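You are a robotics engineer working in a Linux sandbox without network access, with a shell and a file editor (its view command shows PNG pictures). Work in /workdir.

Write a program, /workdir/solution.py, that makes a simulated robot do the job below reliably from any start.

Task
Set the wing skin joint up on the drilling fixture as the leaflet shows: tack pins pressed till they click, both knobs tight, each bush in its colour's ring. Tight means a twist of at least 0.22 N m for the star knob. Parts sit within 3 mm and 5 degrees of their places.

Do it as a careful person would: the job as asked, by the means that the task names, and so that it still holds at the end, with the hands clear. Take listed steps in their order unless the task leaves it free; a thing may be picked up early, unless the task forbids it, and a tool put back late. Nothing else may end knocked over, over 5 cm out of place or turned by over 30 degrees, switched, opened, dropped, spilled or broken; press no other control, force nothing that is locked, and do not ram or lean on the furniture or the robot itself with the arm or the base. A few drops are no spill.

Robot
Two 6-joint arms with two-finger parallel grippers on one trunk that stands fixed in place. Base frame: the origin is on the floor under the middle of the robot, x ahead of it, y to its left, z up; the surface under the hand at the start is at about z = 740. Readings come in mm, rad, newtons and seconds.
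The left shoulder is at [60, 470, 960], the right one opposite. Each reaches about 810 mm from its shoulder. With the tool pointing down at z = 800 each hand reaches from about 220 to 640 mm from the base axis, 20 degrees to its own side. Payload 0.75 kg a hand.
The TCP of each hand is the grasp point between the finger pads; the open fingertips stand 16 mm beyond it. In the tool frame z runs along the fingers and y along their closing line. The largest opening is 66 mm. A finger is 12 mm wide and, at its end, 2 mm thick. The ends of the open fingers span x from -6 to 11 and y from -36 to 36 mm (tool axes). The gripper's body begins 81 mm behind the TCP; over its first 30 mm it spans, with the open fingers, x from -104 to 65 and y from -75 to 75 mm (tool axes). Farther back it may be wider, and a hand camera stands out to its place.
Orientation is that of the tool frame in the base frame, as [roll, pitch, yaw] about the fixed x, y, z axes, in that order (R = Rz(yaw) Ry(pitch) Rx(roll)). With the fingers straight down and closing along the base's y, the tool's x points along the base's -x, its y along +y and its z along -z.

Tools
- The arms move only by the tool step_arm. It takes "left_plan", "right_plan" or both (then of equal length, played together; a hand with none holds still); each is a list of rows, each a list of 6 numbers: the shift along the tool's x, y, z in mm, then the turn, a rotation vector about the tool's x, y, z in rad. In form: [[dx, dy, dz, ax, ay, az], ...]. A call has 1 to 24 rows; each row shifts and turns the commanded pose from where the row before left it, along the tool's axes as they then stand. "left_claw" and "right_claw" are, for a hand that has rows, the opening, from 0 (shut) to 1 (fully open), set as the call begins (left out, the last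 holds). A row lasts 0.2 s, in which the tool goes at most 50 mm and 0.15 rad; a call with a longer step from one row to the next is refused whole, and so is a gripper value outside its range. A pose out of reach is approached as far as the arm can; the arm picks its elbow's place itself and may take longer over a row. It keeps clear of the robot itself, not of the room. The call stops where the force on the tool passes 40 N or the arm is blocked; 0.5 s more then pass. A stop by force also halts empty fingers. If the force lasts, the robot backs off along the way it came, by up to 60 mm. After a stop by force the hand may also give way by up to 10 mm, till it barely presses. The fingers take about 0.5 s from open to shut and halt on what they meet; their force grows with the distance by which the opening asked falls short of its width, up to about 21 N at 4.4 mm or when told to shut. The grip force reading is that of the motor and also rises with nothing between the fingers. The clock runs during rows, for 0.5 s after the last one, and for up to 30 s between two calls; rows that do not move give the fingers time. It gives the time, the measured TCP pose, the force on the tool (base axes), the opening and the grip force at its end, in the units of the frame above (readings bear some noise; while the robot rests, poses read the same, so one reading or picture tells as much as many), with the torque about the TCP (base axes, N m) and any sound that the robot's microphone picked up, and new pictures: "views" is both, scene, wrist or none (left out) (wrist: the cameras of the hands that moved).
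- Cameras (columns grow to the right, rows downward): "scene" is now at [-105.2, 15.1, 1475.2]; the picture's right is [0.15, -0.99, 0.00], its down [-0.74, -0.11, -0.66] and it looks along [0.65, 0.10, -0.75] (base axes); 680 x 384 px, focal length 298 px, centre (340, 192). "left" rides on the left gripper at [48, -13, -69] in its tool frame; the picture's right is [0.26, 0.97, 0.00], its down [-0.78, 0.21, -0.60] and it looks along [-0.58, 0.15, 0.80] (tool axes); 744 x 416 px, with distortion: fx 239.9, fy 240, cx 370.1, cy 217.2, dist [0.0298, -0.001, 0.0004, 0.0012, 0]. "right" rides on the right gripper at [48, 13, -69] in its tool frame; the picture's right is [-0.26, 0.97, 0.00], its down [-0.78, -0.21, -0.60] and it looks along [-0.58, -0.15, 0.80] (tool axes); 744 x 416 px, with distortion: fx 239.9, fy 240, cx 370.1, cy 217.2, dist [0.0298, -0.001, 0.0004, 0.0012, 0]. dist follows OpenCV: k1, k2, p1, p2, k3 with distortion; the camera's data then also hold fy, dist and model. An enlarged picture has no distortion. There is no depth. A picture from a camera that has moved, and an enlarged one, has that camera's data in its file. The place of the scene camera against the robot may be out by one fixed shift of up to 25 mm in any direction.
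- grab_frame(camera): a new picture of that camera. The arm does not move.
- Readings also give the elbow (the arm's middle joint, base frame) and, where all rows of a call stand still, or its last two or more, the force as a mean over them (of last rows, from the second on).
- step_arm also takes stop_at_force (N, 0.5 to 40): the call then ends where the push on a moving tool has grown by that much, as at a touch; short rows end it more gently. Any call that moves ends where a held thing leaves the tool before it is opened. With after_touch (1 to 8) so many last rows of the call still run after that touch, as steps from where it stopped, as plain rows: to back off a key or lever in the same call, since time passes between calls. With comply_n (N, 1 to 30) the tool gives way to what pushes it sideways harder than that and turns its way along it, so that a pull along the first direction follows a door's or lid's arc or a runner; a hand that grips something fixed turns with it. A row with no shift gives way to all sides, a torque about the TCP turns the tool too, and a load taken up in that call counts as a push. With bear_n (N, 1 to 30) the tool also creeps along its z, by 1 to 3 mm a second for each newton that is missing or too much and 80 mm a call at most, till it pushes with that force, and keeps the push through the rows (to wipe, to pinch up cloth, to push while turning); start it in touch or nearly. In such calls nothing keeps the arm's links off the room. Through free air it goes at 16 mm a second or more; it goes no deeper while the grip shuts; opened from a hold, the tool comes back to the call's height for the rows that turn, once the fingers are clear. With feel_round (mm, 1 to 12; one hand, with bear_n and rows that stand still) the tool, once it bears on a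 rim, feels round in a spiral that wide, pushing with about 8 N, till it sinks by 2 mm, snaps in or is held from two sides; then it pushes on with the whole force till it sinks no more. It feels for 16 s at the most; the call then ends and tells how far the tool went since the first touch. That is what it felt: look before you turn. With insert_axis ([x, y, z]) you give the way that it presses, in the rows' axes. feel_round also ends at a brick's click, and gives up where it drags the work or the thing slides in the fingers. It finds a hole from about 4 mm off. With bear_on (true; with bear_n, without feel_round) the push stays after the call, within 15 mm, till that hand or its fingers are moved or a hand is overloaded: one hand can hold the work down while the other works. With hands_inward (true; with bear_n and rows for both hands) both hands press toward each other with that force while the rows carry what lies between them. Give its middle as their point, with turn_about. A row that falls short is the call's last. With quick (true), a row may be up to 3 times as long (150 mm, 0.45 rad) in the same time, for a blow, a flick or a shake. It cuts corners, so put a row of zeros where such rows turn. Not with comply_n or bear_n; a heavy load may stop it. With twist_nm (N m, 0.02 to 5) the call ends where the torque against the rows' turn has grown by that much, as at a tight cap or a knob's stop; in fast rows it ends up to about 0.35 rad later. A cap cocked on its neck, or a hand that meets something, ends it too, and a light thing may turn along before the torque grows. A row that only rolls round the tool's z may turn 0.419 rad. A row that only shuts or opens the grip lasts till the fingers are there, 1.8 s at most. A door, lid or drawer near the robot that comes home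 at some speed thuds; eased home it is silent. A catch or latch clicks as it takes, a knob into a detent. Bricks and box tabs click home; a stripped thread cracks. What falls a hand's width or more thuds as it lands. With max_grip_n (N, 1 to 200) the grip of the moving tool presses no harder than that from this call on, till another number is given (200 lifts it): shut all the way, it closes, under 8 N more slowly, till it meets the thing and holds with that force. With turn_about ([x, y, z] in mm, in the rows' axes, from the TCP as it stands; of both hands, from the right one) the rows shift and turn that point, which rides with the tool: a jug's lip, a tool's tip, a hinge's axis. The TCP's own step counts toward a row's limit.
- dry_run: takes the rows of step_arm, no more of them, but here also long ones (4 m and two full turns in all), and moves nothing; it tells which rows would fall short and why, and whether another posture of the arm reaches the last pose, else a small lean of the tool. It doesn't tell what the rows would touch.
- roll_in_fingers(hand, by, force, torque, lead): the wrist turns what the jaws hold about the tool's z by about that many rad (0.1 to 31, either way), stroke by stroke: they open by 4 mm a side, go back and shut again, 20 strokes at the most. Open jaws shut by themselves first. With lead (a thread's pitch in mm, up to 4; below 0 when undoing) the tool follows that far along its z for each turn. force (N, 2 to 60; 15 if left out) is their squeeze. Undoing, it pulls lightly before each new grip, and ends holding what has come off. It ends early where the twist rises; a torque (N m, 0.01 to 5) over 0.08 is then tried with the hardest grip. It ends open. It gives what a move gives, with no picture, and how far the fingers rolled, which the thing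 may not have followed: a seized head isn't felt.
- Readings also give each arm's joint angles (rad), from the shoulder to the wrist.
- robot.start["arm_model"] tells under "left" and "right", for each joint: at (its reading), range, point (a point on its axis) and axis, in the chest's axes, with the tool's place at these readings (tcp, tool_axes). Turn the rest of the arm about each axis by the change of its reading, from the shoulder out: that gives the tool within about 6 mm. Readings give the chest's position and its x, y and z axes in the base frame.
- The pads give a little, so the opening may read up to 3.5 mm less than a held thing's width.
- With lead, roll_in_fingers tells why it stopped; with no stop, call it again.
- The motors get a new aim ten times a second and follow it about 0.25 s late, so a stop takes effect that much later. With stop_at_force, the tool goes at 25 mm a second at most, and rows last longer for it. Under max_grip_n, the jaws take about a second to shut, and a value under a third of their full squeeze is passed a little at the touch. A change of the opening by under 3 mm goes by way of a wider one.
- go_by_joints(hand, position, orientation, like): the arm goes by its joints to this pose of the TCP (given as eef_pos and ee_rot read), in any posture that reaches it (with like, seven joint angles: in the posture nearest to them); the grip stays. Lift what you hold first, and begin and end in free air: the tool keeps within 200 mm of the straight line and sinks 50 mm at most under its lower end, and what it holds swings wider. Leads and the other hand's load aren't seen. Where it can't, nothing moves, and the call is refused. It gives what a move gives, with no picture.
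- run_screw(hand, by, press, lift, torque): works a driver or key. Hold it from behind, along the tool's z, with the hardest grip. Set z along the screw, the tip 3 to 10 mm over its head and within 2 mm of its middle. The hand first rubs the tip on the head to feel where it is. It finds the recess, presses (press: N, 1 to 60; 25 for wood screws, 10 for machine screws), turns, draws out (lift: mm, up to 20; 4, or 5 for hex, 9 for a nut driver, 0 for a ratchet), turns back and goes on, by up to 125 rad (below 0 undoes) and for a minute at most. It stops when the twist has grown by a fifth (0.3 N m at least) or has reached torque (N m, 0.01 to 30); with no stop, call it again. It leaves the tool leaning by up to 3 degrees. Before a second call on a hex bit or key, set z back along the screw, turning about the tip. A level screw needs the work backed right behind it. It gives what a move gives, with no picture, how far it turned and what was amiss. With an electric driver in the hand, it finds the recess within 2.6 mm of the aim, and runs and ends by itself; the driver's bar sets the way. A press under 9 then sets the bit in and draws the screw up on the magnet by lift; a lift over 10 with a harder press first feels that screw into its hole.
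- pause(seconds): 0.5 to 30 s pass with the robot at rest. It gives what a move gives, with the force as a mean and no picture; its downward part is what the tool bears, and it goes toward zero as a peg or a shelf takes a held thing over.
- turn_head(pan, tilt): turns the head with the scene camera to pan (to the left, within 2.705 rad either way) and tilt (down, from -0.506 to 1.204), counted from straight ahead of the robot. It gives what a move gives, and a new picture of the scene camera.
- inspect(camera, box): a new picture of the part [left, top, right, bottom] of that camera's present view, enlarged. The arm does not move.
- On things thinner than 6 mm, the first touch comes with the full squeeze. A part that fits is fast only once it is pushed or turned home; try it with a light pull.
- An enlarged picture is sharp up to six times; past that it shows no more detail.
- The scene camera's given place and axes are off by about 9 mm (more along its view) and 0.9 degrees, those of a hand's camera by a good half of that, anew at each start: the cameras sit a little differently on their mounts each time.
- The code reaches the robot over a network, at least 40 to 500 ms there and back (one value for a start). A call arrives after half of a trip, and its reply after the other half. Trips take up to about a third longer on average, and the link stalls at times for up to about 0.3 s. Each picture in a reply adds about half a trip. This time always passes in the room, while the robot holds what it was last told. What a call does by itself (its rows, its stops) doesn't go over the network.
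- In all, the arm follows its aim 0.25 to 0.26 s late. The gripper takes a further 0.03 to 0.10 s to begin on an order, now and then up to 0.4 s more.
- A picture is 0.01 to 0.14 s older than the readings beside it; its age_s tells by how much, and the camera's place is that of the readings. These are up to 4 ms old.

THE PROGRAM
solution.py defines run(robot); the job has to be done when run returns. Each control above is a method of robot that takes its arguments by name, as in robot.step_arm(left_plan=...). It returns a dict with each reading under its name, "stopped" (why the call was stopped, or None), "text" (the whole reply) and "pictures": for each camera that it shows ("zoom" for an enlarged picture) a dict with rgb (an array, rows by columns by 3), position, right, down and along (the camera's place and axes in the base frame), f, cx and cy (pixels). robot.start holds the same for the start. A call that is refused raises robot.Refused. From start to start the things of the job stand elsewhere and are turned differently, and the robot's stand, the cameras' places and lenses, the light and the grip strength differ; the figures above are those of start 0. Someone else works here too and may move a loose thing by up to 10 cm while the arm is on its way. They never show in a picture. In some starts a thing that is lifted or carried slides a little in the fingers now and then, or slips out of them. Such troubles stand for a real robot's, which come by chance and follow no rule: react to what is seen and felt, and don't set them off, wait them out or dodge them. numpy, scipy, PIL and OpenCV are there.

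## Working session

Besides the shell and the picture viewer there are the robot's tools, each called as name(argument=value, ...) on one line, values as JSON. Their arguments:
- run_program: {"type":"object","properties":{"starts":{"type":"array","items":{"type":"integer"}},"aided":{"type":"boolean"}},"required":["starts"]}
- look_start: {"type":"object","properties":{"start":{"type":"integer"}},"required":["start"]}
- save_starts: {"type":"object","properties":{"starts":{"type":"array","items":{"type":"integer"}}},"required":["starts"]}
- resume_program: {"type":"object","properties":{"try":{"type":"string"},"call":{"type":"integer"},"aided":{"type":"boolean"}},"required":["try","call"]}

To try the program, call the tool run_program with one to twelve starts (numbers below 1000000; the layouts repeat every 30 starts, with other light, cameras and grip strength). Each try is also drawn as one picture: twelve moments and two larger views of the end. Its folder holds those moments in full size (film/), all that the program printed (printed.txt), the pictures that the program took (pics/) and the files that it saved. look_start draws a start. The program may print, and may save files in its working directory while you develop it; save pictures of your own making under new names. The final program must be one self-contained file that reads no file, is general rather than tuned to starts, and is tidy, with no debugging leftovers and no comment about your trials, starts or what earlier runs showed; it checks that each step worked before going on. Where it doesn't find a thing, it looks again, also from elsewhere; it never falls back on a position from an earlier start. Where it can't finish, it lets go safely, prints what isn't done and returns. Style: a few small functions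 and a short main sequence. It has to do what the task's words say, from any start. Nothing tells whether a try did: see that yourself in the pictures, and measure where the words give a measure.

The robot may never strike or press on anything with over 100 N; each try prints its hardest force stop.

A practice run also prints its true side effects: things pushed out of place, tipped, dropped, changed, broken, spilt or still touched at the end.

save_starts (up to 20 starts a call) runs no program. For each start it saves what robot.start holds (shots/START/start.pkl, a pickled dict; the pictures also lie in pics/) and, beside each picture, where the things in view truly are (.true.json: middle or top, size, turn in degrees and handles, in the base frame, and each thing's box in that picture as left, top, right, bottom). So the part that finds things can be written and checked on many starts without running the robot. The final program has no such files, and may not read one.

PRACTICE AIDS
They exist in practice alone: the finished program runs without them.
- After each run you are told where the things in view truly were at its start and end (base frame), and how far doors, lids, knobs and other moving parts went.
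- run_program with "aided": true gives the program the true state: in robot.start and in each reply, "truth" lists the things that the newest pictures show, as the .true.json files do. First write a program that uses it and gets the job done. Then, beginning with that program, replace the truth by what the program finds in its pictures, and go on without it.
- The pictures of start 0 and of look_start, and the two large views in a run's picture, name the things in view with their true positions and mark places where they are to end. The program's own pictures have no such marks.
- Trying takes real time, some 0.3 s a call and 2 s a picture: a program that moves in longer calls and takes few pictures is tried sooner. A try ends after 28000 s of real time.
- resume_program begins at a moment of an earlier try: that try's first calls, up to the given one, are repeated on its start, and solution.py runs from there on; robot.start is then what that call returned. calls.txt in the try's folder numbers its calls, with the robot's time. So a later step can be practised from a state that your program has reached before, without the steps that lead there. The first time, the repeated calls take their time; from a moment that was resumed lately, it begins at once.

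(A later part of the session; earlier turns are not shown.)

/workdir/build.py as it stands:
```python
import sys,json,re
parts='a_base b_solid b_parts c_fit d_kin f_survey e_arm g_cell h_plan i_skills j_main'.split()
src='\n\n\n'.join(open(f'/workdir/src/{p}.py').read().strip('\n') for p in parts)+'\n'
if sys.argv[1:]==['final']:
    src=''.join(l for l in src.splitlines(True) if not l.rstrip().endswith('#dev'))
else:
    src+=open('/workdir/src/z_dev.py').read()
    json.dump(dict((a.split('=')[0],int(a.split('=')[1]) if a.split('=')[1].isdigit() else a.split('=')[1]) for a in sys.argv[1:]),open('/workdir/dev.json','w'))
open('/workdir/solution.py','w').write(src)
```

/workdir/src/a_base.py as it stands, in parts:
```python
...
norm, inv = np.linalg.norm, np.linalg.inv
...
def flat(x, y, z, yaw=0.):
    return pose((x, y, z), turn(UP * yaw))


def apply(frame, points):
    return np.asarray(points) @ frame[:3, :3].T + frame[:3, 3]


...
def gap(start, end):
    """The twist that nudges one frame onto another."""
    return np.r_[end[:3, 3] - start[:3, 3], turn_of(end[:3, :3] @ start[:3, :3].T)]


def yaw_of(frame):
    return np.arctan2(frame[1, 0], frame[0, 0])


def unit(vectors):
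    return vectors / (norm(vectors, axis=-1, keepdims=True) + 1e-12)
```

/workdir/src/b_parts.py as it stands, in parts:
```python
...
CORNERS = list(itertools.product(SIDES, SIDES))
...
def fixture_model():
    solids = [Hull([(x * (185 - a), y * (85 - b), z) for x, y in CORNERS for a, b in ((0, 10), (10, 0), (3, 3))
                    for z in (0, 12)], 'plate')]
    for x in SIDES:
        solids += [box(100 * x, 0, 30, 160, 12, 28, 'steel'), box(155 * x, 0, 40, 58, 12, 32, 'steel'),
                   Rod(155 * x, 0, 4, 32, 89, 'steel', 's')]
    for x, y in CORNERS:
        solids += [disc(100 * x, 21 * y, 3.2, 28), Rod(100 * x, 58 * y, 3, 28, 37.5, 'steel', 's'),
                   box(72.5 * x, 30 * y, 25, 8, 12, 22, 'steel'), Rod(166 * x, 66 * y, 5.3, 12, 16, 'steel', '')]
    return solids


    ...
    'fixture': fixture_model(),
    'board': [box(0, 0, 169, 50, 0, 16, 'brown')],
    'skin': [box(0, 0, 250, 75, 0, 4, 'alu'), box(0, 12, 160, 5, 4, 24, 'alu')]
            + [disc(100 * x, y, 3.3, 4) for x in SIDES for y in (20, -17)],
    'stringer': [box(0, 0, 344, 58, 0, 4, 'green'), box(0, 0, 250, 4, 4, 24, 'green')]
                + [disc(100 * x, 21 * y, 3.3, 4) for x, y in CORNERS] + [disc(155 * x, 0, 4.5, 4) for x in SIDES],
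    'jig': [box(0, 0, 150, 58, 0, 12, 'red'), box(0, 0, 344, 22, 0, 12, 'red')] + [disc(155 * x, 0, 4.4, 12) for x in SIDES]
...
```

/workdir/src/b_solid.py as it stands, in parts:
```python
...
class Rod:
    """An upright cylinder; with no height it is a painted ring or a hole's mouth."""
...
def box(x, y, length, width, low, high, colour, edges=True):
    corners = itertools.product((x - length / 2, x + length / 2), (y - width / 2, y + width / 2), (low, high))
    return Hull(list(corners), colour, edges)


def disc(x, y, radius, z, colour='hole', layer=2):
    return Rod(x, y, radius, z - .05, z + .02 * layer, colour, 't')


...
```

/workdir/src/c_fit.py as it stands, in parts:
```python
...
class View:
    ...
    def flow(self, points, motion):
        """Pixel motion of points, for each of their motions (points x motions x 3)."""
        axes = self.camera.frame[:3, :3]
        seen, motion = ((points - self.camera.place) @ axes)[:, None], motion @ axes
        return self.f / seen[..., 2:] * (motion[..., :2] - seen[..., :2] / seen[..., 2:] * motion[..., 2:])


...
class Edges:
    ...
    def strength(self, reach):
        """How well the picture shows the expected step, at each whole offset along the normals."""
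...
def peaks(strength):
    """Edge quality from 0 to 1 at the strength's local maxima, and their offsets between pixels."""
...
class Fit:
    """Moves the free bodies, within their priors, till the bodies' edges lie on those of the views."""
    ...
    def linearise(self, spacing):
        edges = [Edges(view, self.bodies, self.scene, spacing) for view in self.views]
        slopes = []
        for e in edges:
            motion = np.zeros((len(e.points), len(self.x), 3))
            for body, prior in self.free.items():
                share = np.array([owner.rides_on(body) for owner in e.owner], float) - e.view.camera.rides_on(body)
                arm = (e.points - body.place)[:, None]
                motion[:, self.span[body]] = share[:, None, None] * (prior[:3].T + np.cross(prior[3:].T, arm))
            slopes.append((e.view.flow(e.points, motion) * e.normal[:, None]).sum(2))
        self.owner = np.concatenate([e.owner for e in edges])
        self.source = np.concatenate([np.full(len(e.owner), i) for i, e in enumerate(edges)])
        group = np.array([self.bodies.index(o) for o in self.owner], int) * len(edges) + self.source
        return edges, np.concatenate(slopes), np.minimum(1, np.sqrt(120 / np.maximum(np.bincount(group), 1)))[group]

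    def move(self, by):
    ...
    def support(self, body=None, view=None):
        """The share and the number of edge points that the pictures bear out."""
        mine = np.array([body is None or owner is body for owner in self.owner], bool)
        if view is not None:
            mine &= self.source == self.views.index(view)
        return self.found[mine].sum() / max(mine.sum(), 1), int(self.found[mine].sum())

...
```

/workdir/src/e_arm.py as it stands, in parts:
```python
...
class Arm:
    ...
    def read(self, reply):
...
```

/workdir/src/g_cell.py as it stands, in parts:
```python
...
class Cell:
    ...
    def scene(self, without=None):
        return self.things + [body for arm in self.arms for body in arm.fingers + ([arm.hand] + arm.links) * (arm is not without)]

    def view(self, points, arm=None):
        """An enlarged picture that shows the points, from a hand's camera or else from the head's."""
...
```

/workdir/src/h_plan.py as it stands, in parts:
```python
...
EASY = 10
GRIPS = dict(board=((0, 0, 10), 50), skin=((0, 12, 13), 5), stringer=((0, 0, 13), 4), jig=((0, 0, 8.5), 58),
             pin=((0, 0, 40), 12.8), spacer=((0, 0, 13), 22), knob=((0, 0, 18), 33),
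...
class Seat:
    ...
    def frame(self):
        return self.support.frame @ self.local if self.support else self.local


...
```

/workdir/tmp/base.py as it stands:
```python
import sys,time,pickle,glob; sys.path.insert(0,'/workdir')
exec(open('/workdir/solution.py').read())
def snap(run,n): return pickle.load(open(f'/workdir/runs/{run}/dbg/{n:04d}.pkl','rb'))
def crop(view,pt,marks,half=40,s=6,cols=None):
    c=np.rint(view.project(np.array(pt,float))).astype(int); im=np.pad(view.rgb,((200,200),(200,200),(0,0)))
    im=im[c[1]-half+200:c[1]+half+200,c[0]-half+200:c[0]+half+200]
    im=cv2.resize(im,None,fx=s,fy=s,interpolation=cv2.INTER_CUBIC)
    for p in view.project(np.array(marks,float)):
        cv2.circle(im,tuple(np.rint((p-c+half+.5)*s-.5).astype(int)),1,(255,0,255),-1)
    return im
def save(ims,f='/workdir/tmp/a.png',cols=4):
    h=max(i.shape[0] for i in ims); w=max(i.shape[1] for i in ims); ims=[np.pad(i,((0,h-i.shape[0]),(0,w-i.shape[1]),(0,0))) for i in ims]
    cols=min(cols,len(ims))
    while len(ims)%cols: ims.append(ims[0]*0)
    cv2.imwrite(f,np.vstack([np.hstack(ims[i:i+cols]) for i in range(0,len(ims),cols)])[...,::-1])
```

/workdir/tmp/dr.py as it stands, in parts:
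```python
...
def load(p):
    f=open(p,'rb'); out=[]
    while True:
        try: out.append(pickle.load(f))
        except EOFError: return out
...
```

```bash
cd /workdir; grep -h "tiny\|ramp" runs/009_start1/out.txt | cut -c1-90; cp runs/016_start3/dbg/0250.jpg tmp/a.jpg
```

```text
tiny [-2.5 -0.7  6. ] [12.  9. -1.] [2.3, -0.5, 3.7]
tiny [-2.2 -0.7  5.7] [13. 10. -1.] [1.4, -1.2, 3.9]
tiny [-2.3 -0.6  5.5] [13. 10. -1.] [1.3, -1.7, 3.4]
tiny [-2.4 -0.5  5.2] [13. 10. -1.] [0.6, -1.0, 2.6]
tiny [-2.9 -0.2  5. ] [14. 11. -0.] [0.2, -0.6, 2.9]
tiny [-3.  -0.1  4.7] [14. 11. -0.] [0.8, -1.7, 2.5]
tiny [-3.   0.   4.5] [13. 13. -1.] [0.3, 0.0, 2.5]
tiny [-2.8 -0.1  4.3] [13. 13. -1.] [-0.6, -1.1, 3.1]
tiny [-2.9 -0.1  4.1] [15. 14. -1.] [-0.2, -0.6, 2.2]
tiny [-2.9  0.   3.9] [15. 14. -1.] [-0.3, -1.4, 2.2]
ramp [-3.   0.2  3.5] [15. 14. -1.] [-0.9, -0.5, 2.3]
ramp [-3.   0.2  3.4] [15. 14. -1.] [-4.5, 2.6, 1.3]
ramp [-3.2  0.5  2.4] [17. 15. -3.] [-7.9, 3.6, 1.2]
ramp [-3.3  0.1  2.5] [16. 16. -5.] [-2.8, 1.2, 1.9]
ramp [-3.3  0.1  2.2] [16. 16. -5.] [-5.8, 4.0, 0.6]
ramp [-3.2  0.1  2.2] [16. 16. -5.] [-6.5, 3.3, 1.2]
ramp [-3.1  0.1  2.2] [16. 16. -7.] [-4.1, 2.6, 2.9]
ramp [-2.8  0.3  1.6] [16. 16. -5.] [-8.3, 4.9, 0.5]
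ramp [-2.6  0.3  1.7] [16. 16. -5.] [-7.6, 4.6, 1.3]
ramp [-2.8  0.6  0.9] [16. 18. -6.] [-8.8, 6.3, 0.1]
```

View /workdir/tmp/a.jpg

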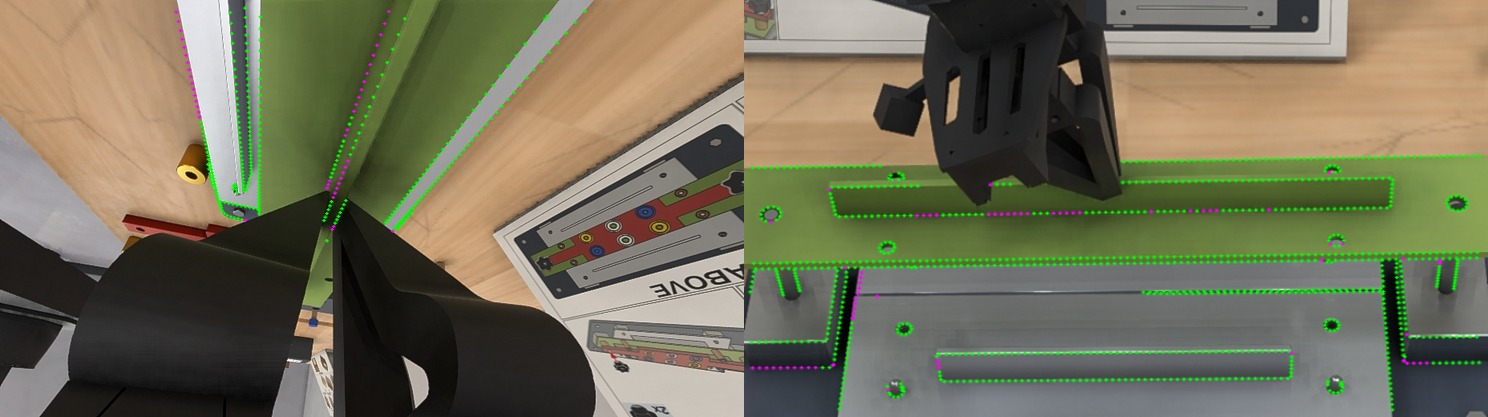

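```bash
cd /workdir; cat > tmp/t.py <<'E'
exec(open('/workdir/tmp/base.py').read())
for mode in ('asis','snap','fixture only','snap hand only','snap head only'):
  print(mode)
  for n in (143,219,234,250,265):
    cell,views,bodies,free=snap('016_start3',n); F=cell.things[0]; part=bodies[0]; arm=cell.arms[0]
    if mode=='asis' and n==143: print([gap(F.frame@l,b.frame).round(3) for b,l in zip(cell.placed,(flat(0,0,12),flat(0,38,28),flat(0,-38,28,np.pi)))],[ (inv(F.frame)@b.frame)[:3,3] for b in cell.placed])
    if mode!='asis':
        for b in cell.placed:
            l=inv(F.frame)@b.frame; b.frame=F.frame@flat(0,38*np.sign(l[1,3])*(b.kind=='skin'),28 if b.kind=='skin' else 12,np.round(yaw_of(l)/np.pi)*np.pi)
    if mode=='fixture only': bodies=bodies[:2]
    if 'hand only' in mode: views=views[:1]; free.pop(cell.eye)
    if 'head only' in mode: views=views[1:]
    fit=Fit(views,bodies,cell.scene(),free)
    l=inv(F.frame)@part.frame; e=apply(l,[(-155,0,0),(155,0,0)]); e=e[np.argsort(e[:,0])]-[(-155,0,32),(155,0,32)]
    print(n,'l',e[:,0].mean().round(2),'s',e[:,1].round(2),'z',e[:,2].round(2),'roll',(l[2,1]*1e3).round(),'eye',fit.x[fit.span[cell.eye]].round(1) if cell.eye in free else '')
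E
export OMP_NUM_THREADS=1; python tmp/t.py
```

```text
asis
[array([-0.393, -0.002, -0.708,  0.001,  0.001,  0.   ]), array([-0.439, -0.564, -0.108, -0.003,  0.017, -0.   ]), array([ 0.395, -1.13 , -1.644, -0.013, -0.002, -0.004])] [array([-0.002,  0.393, 11.292]), array([-0.564, 38.439, 27.892]), array([ -1.129, -38.396,  26.356])]
143 l -0.84 s [-0.83 -1.26] z [57.87 54.19] roll 2.0 eye [ 0.7 -0.4  0.   0.1  0.3  0.1]
219 l -1.23 s [ 1.66 -1.69] z [56.75 49.27] roll -0.0 eye [ 1.  -0.3 -0.5  0.3  0.2 -0.1]
234 l 0.11 s [-1.94 -1.  ] z [56.14 52.7 ] roll -8.0 eye [ 0.5 -0.4 -0.  -0.   0.2  0.2]
250 l -0.2 s [-0.12 -0.75] z [56.62 52.49] roll -12.0 eye [ 0.7 -0.3 -0.3 -0.1  0.3  0.2]
265 l 0.06 s [-0.45 -1.7 ] z [55.68 51.81] roll -8.0 eye [ 0.6 -0.3 -0.2  0.1  0.2  0.1]
snap
143 l -0.59 s [-0.97 -1.36] z [57.91 54.52] roll -0.0 eye [ 0.7 -0.  -0.4  0.6 -0.1 -0.2]
219 l -1.0 s [ 1.69 -1.85] z [56.87 49.56] roll -2.0 eye [ 1.   0.2 -0.9  1.  -0.1 -0.7]
234 l 0.34 s [-2.03 -1.16] z [56.15 52.9 ] roll -10.0 eye [ 0.7  0.1 -0.7  0.5 -0.1 -0.2]
250 l 0.03 s [-0.1  -1.03] z [56.73 52.64] roll -14.0 eye [ 0.9  0.2 -0.8  0.7 -0.  -0.4]
265 l 0.29 s [-0.56 -1.81] z [55.63 52.04] roll -9.0 eye [ 0.9  0.3 -1.   0.7 -0.1 -0.4]
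fixture only
143 l -0.52 s [-0.8  -1.11] z [57.95 54.58] roll 1.0 eye [ 0.7  0.3 -0.6  0.6 -0.  -0.2]
219 l -0.94 s [ 1.83 -1.66] z [56.98 49.6 ] roll -0.0 eye [ 1.   0.4 -1.   0.9 -0.1 -0.6]
234 l 0.37 s [-1.84 -0.67] z [56.3  53.34] roll -8.0 eye [ 0.7  0.3 -0.7  0.6 -0.1 -0.2]
250 l 0.05 s [-0.1  -0.39] z [56.63 53.11] roll -12.0 eye [ 0.9  0.4 -0.9  0.6  0.  -0.3]
265 l 0.3 s [-0.38 -1.16] z [55.81 52.63] roll -7.0 eye [ 0.9  0.4 -0.9  0.6 -0.1 -0.3]
snap hand only
143 l -0.26 s [-1.45 -1.62] z [58.52 54.88] roll 5.0 eye 
219 l -0.89 s [ 1.3  -2.13] z [57.14 50.12] roll 2.0 eye 
234 l 0.51 s [-2.55 -1.51] z [57.   53.42] roll -3.0 eye 
250 l -0.17 s [-0.56 -1.25] z [57.5  53.07] roll -8.0 eye 
265 l 0.65 s [-1.3  -2.17] z [57.34 52.31] roll -3.0 eye 
snap head only
143 l -0.71 s [-2.2  -0.11] z [56.47 55.74] roll -1.0 eye [ 0.6 -0.  -0.5  0.6 -0.1 -0.1]
219 l -1.09 s [ 0.34 -0.3 ] z [55.27 51.07] roll -2.0 eye [ 1.   0.2 -1.1  0.9 -0.  -0.5]
234 l 0.23 s [-3.17  0.11] z [54.74 54.05] roll -9.0 eye [ 0.7  0.1 -0.8  0.4  0.  -0. ]
250 l -0.11 s [-1.35  0.48] z [55.19 54.02] roll -13.0 eye [ 0.9  0.2 -1.   0.5  0.1 -0.2]
265 l 0.17 s [-1.56 -0.44] z [54.37 53.33] roll -8.0 eye [ 0.9  0.2 -1.1  0.6  0.  -0.3]
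```

```bash
cd /workdir; cat > tmp/dim2.py <<'E'
exec(open('/workdir/tmp/base.py').read())
def eq(a,b): return np.abs(np.abs(a)-b)<.06
def P(ax,val,cond=lambda p:True):
    def f(p):
        d=np.zeros_like(p); d[:,ax]=eq(p[:,ax],val)*cond(p)*(np.sign(p[:,ax]) if ax<2 else 1); return d
    return f
def Q(ax,val,cond=lambda p:True):
    def f(p):
        d=np.zeros_like(p); d[:,ax]=(np.abs(p[:,ax]-val)<.06)*cond(p); return d
    return f
def RAD(cs,r):
    def f(p):
        d=np.zeros_like(p)
        for c in cs:
            o=p[:,:2]-c; m=eq(norm(o,axis=1),r); d[m,:2]=unit(o[m])
        return d
    return f
def snap_placed(cell):
    F=cell.things[0]
    for b in cell.placed:
        if b.kind in('skin','board'):
            l=inv(F.frame)@b.frame; b.frame=F.frame@flat(0,38*np.sign(l[1,3])*(b.kind=='skin'),28 if b.kind=='skin' else 12,np.round(yaw_of(l)/np.pi)*np.pi)
def refine(files,params,extra=True):
    n=len(params)+2*extra; H=np.eye(n)*.25; g=np.zeros(n)
    for f in files:
        cell,views,bodies,free=pickle.load(open(f,'rb')); snap_placed(cell)
        fit=Fit(views,bodies,cell.scene(),free)
        edges,slopes,weight=fit.linearise(6)
        q,off=peaks(np.concatenate([e.strength(7) for e in edges])); t=q*np.exp(-.5*(off/2.2)**2); k=t.argmax(1); r=np.arange(len(k)); w=t[r,k]*weight; y=off[r,k]
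        cols=[]
        for e in edges:
            m=np.zeros((len(e.points),len(params),3))
            for b in set(e.owner):
                i=e.owner==b; p=apply(inv(b.frame),e.points[i])
                for j,(kind,name,fn) in enumerate(params):
                    if kind==b.kind: m[i,j]=fn(p)@b.frame[:3,:3].T
            c=(e.view.flow(e.points,m)*e.normal[:,None]).sum(2)
            if extra:
                z=((e.pixels-e.view.centre)*e.normal).sum(1)*.01; head=e.view.camera is cell.eye
                c=np.c_[c,z*(not head),z*head]
            cols.append(c)
        C=np.concatenate(cols); A=inv(slopes.T*w@slopes+np.eye(slopes.shape[1])); B=C.T*w@slopes
        H+=C.T*w@C-B@A@B.T; g+=C.T*w@y-B@A@(slopes.T*w@y-fit.x)
    x=np.linalg.solve(H,g); sd=np.sqrt(np.diag(inv(H)))
    print('; '.join(f'{k} {nm} {v:+.2f}±{s:.2f}' for (k,nm,_),v,s in zip(params+[('f','hand%',0),('f','head%',0)],x,sd)))
E
cat > tmp/t.py <<'E'
exec(open('/workdir/tmp/dim2.py').read())
params=[('stringer','halfw',P(1,29)),('stringer','halfl',P(0,172)),('stringer','top',P(2,4)),('stringer','ribw',P(1,2)),('stringer','ribh',P(2,24)),('stringer','ribl',P(0,125)),('stringer','hole',RAD([(155,0),(-155,0)],4.5)),('stringer','tack',RAD([(100*x,21*y) for x,y in CORNERS],3.3)),
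('skin','outer',Q(1,37.5)),('skin','inner',Q(1,-37.5)),('skin','halfl',P(0,125)),('skin','top',P(2,4)),('skin','rib-',Q(1,9.5)),('skin','rib+',Q(1,14.5)),('skin','ribh',P(2,24)),('skin','ribl',P(0,80)),('skin','dowelhole',RAD([(100,20),(-100,20)],3.3)),
('board','halfw',P(1,25)),('board','halfl',P(0,84.5)),('board','top',P(2,16)),('fixture','stud',RAD([(155,0),(-155,0)],4)),('fixture','blocktop',P(2,32)),('fixture','railtop',P(2,28)),('fixture','platetop',P(2,12)),('fixture','blockw',P(1,29)),('fixture','raill',P(1,80))]
refine(sorted(glob.glob('/workdir/runs/014_start3/dbg/*.pkl'))+sorted(glob.glob('/workdir/runs/016_start3/dbg/*.pkl'))[:12:2],params)
refine(sorted(glob.glob('/workdir/runs/010_start[12]/dbg/*.pkl')),params[8:])
E
export OMP_NUM_THREADS=1; python tmp/t.py
```

```text
stringer halfw +0.16±0.03; stringer halfl +0.16±0.21; stringer top -0.34±0.05; stringer ribw -0.10±0.02; stringer ribh -0.67±0.07; stringer ribl +0.01±0.08; stringer hole -0.09±0.07; stringer tack +0.07±0.06; skin outer -0.08±0.03; skin inner +0.27±0.06; skin halfl +0.06±0.03; skin top -0.45±0.06; skin rib- +0.59±0.03; skin rib+ -0.53±0.03; skin ribh -0.59±0.06; skin ribl +0.07±0.06; skin dowelhole +0.19±0.05; board halfw -0.24±0.08; board halfl -0.25±0.07; board top -1.28±0.13; fixture stud -0.12±0.02; fixture blocktop -0.29±0.06; fixture railtop -0.11±0.06; fixture platetop -0.28±0.05; fixture blockw -0.10±0.05; fixture raill -0.13±0.05; f hand% -0.09±0.05; f head% +0.06±0.01
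skin outer -0.21±0.08; skin inner -0.05±0.05; skin halfl +0.08±0.06; skin top -0.33±0.07; skin rib- +0.11±0.07; skin rib+ -0.68±0.07; skin ribh -0.44±0.08; skin ribl +0.01±0.11; skin dowelhole +0.08±0.10; board halfw -0.49±0.03; board halfl -0.22±0.04; board top -0.80±0.06; fixture stud -0.14±0.02; fixture blocktop -0.33±0.05; fixture railtop -0.02±0.04; fixture platetop -0.26±0.04; fixture blockw -0.06±0.04; fixture raill -0.07±0.04; f hand% -0.10±0.04; f head% +0.05±0.02
```

```bash
cd /workdir; python - <<'E'
s=open('src/b_parts.py').read()
s=s.replace("'board': [box(0, 0, 169, 50, 0, 16, 'brown')]","'board': [box(0, 0, 168.6, 49.3, 0, 15.2, 'brown')]")
s=s.replace("""[box(0, 0, 250, 75, 0, 4, 'alu'), box(0, 12, 160, 5, 4, 24, 'alu')]
            + [disc(100 * x, y, 3.3, 4)""","""[box(0, 0, 250, 74.8, 0, 3.6, 'alu'), box(0, 12, 160, 3.9, 3.6, 23.5, 'alu')]
            + [disc(100 * x, y, 3.4, 3.6)""")
s=s.replace("""[box(0, 0, 344, 58, 0, 4, 'green'), box(0, 0, 250, 4, 4, 24, 'green')]
                + [disc(100 * x, 21 * y, 3.3, 4) for x, y in CORNERS] + [disc(155 * x, 0, 4.5, 4) for""","""[box(0, 0, 344, 58.2, 0, 3.7, 'green'), box(0, 0, 250, 3.8, 3.7, 23.4, 'green')]
                + [disc(100 * x, 21 * y, 3.4, 3.7) for x, y in CORNERS] + [disc(155 * x, 0, 4.4, 3.7) for""")
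s=s.replace("for z in (0, 12)], 'plate')","for z in (0, 11.8)], 'plate')").replace("30, 160, 12, 28, 'steel'), box(155 * x, 0, 40, 58, 12, 32, 'steel')","30, 160, 11.8, 28, 'steel'), box(155 * x, 0, 40, 58, 11.8, 31.7, 'steel')")
s=s.replace("Rod(155 * x, 0, 4, 32, 89,","Rod(155 * x, 0, 3.9, 31.7, 88,").replace("25, 8, 12, 22, 'steel')","25, 8, 11.8, 22, 'steel')")
open('src/b_parts.py','w').write(s)
s=open('src/h_plan.py').read()
s=s.replace("skin=((0, 12, 13), 5)","skin=((0, 12, 13), 4)")
open('src/h_plan.py','w').write(s)
s=open('src/c_fit.py').read()
s=s.replace("""        return edges, np.concatenate(slopes), np.minimum(1, np.sqrt(120 / np.maximum(np.bincount(group), 1)))[group]
""","""        coarse = np.concatenate([.3 * e.view.f / norm(e.points - e.view.camera.place, axis=1) for e in edges])
        weight = np.minimum(1, np.sqrt(120 / np.maximum(np.bincount(group), 1)))[group]
        return edges, np.concatenate(slopes), weight / np.maximum(coarse, 1) ** 2
""")
open('src/c_fit.py','w').write(s)
E
python build.py; cat > tmp/t.py <<'E'
exec(open('/workdir/tmp/dim2.py').read())
for mode in ('snap','snap hand only','snap head only'):
  print(mode)
  for n in (170,184,197,219,234,250,265):
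    cell,views,bodies,free=snap('016_start3',n); F=cell.things[0]; part=bodies[0]; arm=cell.arms[0]; snap_placed(cell)
    if 'hand only' in mode: views=views[:1]; free.pop(cell.eye)
    if 'head only' in mode: views=views[1:]
    fit=Fit(views,bodies,cell.scene(),free)
    l=inv(F.frame)@part.frame; e=apply(l,[(-155,0,0),(155,0,0)]); e=e[np.argsort(e[:,0])]-[(-155,0,32),(155,0,32)]
    print(n,'l',e[:,0].mean().round(2),'s',e[:,1].round(2),'z',e[:,2].round(2),'roll',(l[2,1]*1e3).round(), round(fit.support(part)[0],2))
E
export OMP_NUM_THREADS=1; python tmp/t.py
```

```text
snap
170 l -1.7 s [0.11 0.7 ] z [56.42 55.93] roll -13.0 0.91
184 l -1.2 s [-0.44 -2.41] z [56.56 55.71] roll -10.0 0.92
197 l -0.2 s [-2.42  1.35] z [56.27 56.04] roll -10.0 0.91
219 l -1.02 s [ 1.41 -1.42] z [56.84 50.23] roll 1.0 0.91
234 l 0.3 s [-2.24 -0.69] z [56.17 53.62] roll -7.0 0.9
250 l -0.03 s [-0.52 -0.35] z [56.53 53.57] roll -10.0 0.91
265 l 0.24 s [-0.86 -1.32] z [55.63 52.91] roll -7.0 0.91
snap hand only
170 l -1.34 s [-0.01  0.64] z [57.18 55.54] roll -10.0 0.79
184 l -1.04 s [-0.54 -2.51] z [57.19 55.46] roll -8.0 0.78
197 l 0.26 s [-2.61  1.31] z [57.07 55.71] roll -7.0 0.8
219 l -0.9 s [ 1.4  -1.48] z [57.03 50.16] roll 2.0 0.82
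234 l 0.44 s [-2.36 -0.84] z [56.81 53.48] roll -5.0 0.78
250 l -0.13 s [-0.55 -0.53] z [57.17 53.4 ] roll -9.0 0.8
265 l 0.49 s [-1.05 -1.58] z [56.95 52.56] roll -5.0 0.81
snap head only
170 l -1.78 s [-0.41  1.42] z [55.83 56.73] roll -14.0 0.93
184 l -1.29 s [-1.   -1.61] z [55.92 56.58] roll -10.0 0.96
197 l -0.29 s [-3.03  2.13] z [55.59 56.88] roll -11.0 0.93
219 l -1.08 s [ 0.75 -0.57] z [56.09 51.18] roll 1.0 0.94
234 l 0.22 s [-2.94  0.04] z [55.35 54.39] roll -6.0 0.94
250 l -0.12 s [-1.12  0.42] z [55.83 54.38] roll -10.0 0.94
265 l 0.17 s [-1.31 -0.52] z [55.04 53.68] roll -5.0 0.94
```

```bash
cd /workdir && ls && wc -l src/* && cat build.py && cat src/a_base.py src/b_solid.py
```

```text
build.py
dev.json
dev.py
mont.py
old
pics
runs
shots
solution.py
src
start0
tmp
   70 src/a_base.py
   58 src/b_parts.py
  127 src/b_solid.py
  233 src/c_fit.py
   42 src/d_kin.py
   22 src/e0.py
   31 src/e1.py
   33 src/e2.py
   26 src/e3.py
  200 src/e_arm.py
  128 src/f_survey.py
  107 src/g_cell.py
  116 src/h_plan.py
  122 src/i_skills.py
   57 src/j_main.py
   18 src/log.py
   65 src/z_dev.py
 1455 total
import sys,json,re
parts='a_base b_solid b_parts c_fit d_kin f_survey e_arm g_cell h_plan i_skills j_main'.split()
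src='\n\n\n'.join(open(f'/workdir/src/{p}.py').read().strip('\n') for p in parts)+'\n'
if sys.argv[1:]==['final']:
    src=''.join(l for l in src.splitlines(True) if not l.rstrip().endswith('#dev'))
else:
    src+=open('/workdir/src/z_dev.py').read()
    json.dump(dict((a.split('=')[0],int(a.split('=')[1]) if a.split('=')[1].isdigit() else a.split('=')[1]) for a in sys.argv[1:]),open('/workdir/dev.json','w'))
open('/workdir/solution.py','w').write(src)
"""Sets the wing skin joint up on the drilling fixture.

Every part has a solid model whose edges are fitted to the pictures. The fits tell where the
parts lie, how they sit in the fingers and where the hands truly are. Units: mm, rad, N.
"""
import functools
import itertools

import cv2
import numpy as np
from scipy.ndimage import gaussian_filter1d, maximum_filter1d
from scipy.spatial import ConvexHull
from scipy.spatial.transform import Rotation

cv2.setNumThreads(1)
norm, inv = np.linalg.norm, np.linalg.inv
UP = np.array([0., 0., 1.])
TABLE = 740.


class Trouble(Exception):
    """A step did not work."""


# ---------------------------------------------------------------- poses

def turn(vector):
    return cv2.Rodrigues(np.array(vector, float))[0]


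def turn_of(matrix):
    return Rotation.from_matrix(matrix).as_rotvec()


def pose(place=(0, 0, 0), axes=np.eye(3)):
    out = np.eye(4)
    out[:3, :3], out[:3, 3] = axes, place
    return out


def flat(x, y, z, yaw=0.):
    return pose((x, y, z), turn(UP * yaw))


def apply(frame, points):
    return np.asarray(points) @ frame[:3, :3].T + frame[:3, 3]


def shifted(frame, by):
    return pose(frame[:3, 3] + by, frame[:3, :3])


def nudged(frame, twist):
    """The frame shifted and turned about its own origin, along the base's axes."""
    return pose(frame[:3, 3] + twist[:3], turn(twist[3:]) @ frame[:3, :3])


def gap(start, end):
    """The twist that nudges one frame onto another."""
    return np.r_[end[:3, 3] - start[:3, 3], turn_of(end[:3, :3] @ start[:3, :3].T)]


def yaw_of(frame):
    return np.arctan2(frame[1, 0], frame[0, 0])


def unit(vectors):
    return vectors / (norm(vectors, axis=-1, keepdims=True) + 1e-12)


# ---------------------------------------------------------------- solid models

COLOURS = dict(wood=(215, 170, 125), plate=(76, 83, 96), steel=(144, 141, 137), alu=(168, 166, 168),
               green=(144, 167, 86), red=(157, 46, 33), brown=(145, 94, 66), blue=(71, 100, 192),
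               yellow=(250, 212, 59), white=(255, 253, 250), brass=(165, 120, 36), copper=(165, 75, 28),
               black=(55, 55, 57), grey=(100, 102, 106), hole=(50, 35, 28), paper=(215, 212, 198))


class Hull:
    """A convex solid."""

    def __init__(self, points, colour, edges=True):
        self.points = np.array(points, float)
        self.colour, self.has_edges = colour, edges
        hull = ConvexHull(self.points)
        self.planes = np.unique(hull.equations.round(6), axis=0)
        self.middle = self.points.mean(0)
        self.reach = norm(self.points - self.middle, axis=1).max()
        self.lines = [self.points[list(set(hull.simplices[i]) & set(hull.simplices[j]))]
                      for i in range(len(hull.simplices)) for j in hull.neighbors[i]
                      if i < j and hull.equations[i, :3] @ hull.equations[j, :3] < .9]

    def edges(self, eye, step):
        return [along_line(a, b, step) for a, b in self.lines]

    def hit(self, eye, rays):
        """Distance along each ray to the surface, and the normal's upward part there."""
        slope = rays @ self.planes[:, :3].T + 1e-12
        far = -(self.planes[:, :3] @ eye + self.planes[:, 3]) / slope
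        entry = np.where(slope < 0, far, -np.inf)
        near = entry.max(1)
        inside = (near <= np.where(slope > 0, far, np.inf).min(1)) & (near > 0)
        return np.where(inside, near, np.inf), self.planes[entry.argmax(1), :3]


class Rod:
    """An upright cylinder; with no height it is a painted ring or a hole's mouth."""

    def __init__(self, x, y, radius, low, high, colour, edges='tsb'):
        self.xy, self.radius, self.low, self.high = np.array([x, y], float), radius, low, high
        self.colour, self.has_edges, self.lines = colour, edges, []
        self.middle = np.r_[x, y, (low + high) / 2]
        self.reach = np.hypot(radius, (high - low) / 2)
        self.points = np.array([(x + radius * np.cos(a), y + radius * np.sin(a), z)
                                for a in np.arange(16) * np.pi / 8 for z in (low, high)])

    def edges(self, eye, step):
        angle = np.linspace(0, 2 * np.pi, int(np.clip(8 * self.radius / step, 10, 60)), endpoint=False)
        out = np.c_[np.cos(angle), np.sin(angle), 0 * angle]
        found = [(np.r_[self.xy, z] + self.radius * out, np.cross(UP, out))
                 for z, key in ((self.high, 't'), (self.low, 'b')) if key in self.has_edges]
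        dx, dy = eye[:2] - self.xy
        if 's' in self.has_edges and np.hypot(dx, dy) > 1.2 * self.radius:
            for side in (-1, 1):
                a = np.arctan2(dy, dx) + side * np.arccos(self.radius / np.hypot(dx, dy))
                xy = self.xy + self.radius * np.array([np.cos(a), np.sin(a)])
                found.append(along_line(np.r_[xy, self.low], np.r_[xy, self.high], step * .7))
        return found

    def hit(self, eye, rays):
        off = eye[:2] - self.xy
        a, b = (rays[:, :2] ** 2).sum(1) + 1e-12, rays[:, :2] @ off
        square = b * b - a * (off @ off - self.radius ** 2)
        root = np.sqrt(np.abs(square))
        caps = np.sort((np.array([self.low, self.high]) - eye[2]) / (rays[:, 2:] + 1e-12), axis=1)
        wall = (-b - root) / a
        near = np.maximum(wall, caps[:, 0])
        inside = (square > 0) & (near <= np.minimum((root - b) / a, caps[:, 1])) & (near > 0)
        radial = np.c_[(off + rays[:, :2] * wall[:, None]) / self.radius, 0 * a]
        return np.where(inside, near, np.inf), np.where((wall > caps[:, 0])[:, None], radial, -np.sign(rays[:, 2:]) * UP)


def along_line(a, b, step):
    count = int(norm(b - a) / step + .4)
    share = (np.arange(count)[:, None] + .5) / max(count, 1)
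    return a + share * (b - a), np.tile(unit(b - a), (count, 1))


def box(x, y, length, width, low, high, colour, edges=True):
    corners = itertools.product((x - length / 2, x + length / 2), (y - width / 2, y + width / 2), (low, high))
    return Hull(list(corners), colour, edges)


def disc(x, y, radius, z, colour='hole', layer=2):
    return Rod(x, y, radius, z - .05, z + .02 * layer, colour, 't')


class Body:
    """A rigid thing made of solids. Its frame is given in its parent's, if it has one."""

    def __init__(self, kind, frame=np.eye(4), parent=None):
        self.kind, self.local, self.parent = kind, frame, parent

    @property
    def solids(self):
        return MODELS.get(self.kind, [])

    @property
    def frame(self):
        return self.parent.frame @ self.local if self.parent else self.local

    @frame.setter
    def frame(self, value):
        self.local = inv(self.parent.frame) @ value if self.parent else value

    @property
    def place(self):
        return self.frame[:3, 3]

    def attach(self, parent):
        frame, self.parent = self.frame, parent
        self.frame = frame

    def rides_on(self, other):
        return self is other or bool(self.parent and self.parent.rides_on(other))

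    def outline(self, step=12):
        return apply(self.frame, outline_of(self.kind, step))


@functools.lru_cache(None)
def outline_of(kind, step):
    """Points all along the edges of a model."""
    return np.concatenate([solid.points for solid in MODELS[kind]]
                          + [along_line(a, b, step)[0] for solid in MODELS[kind] for a, b in solid.lines])
```

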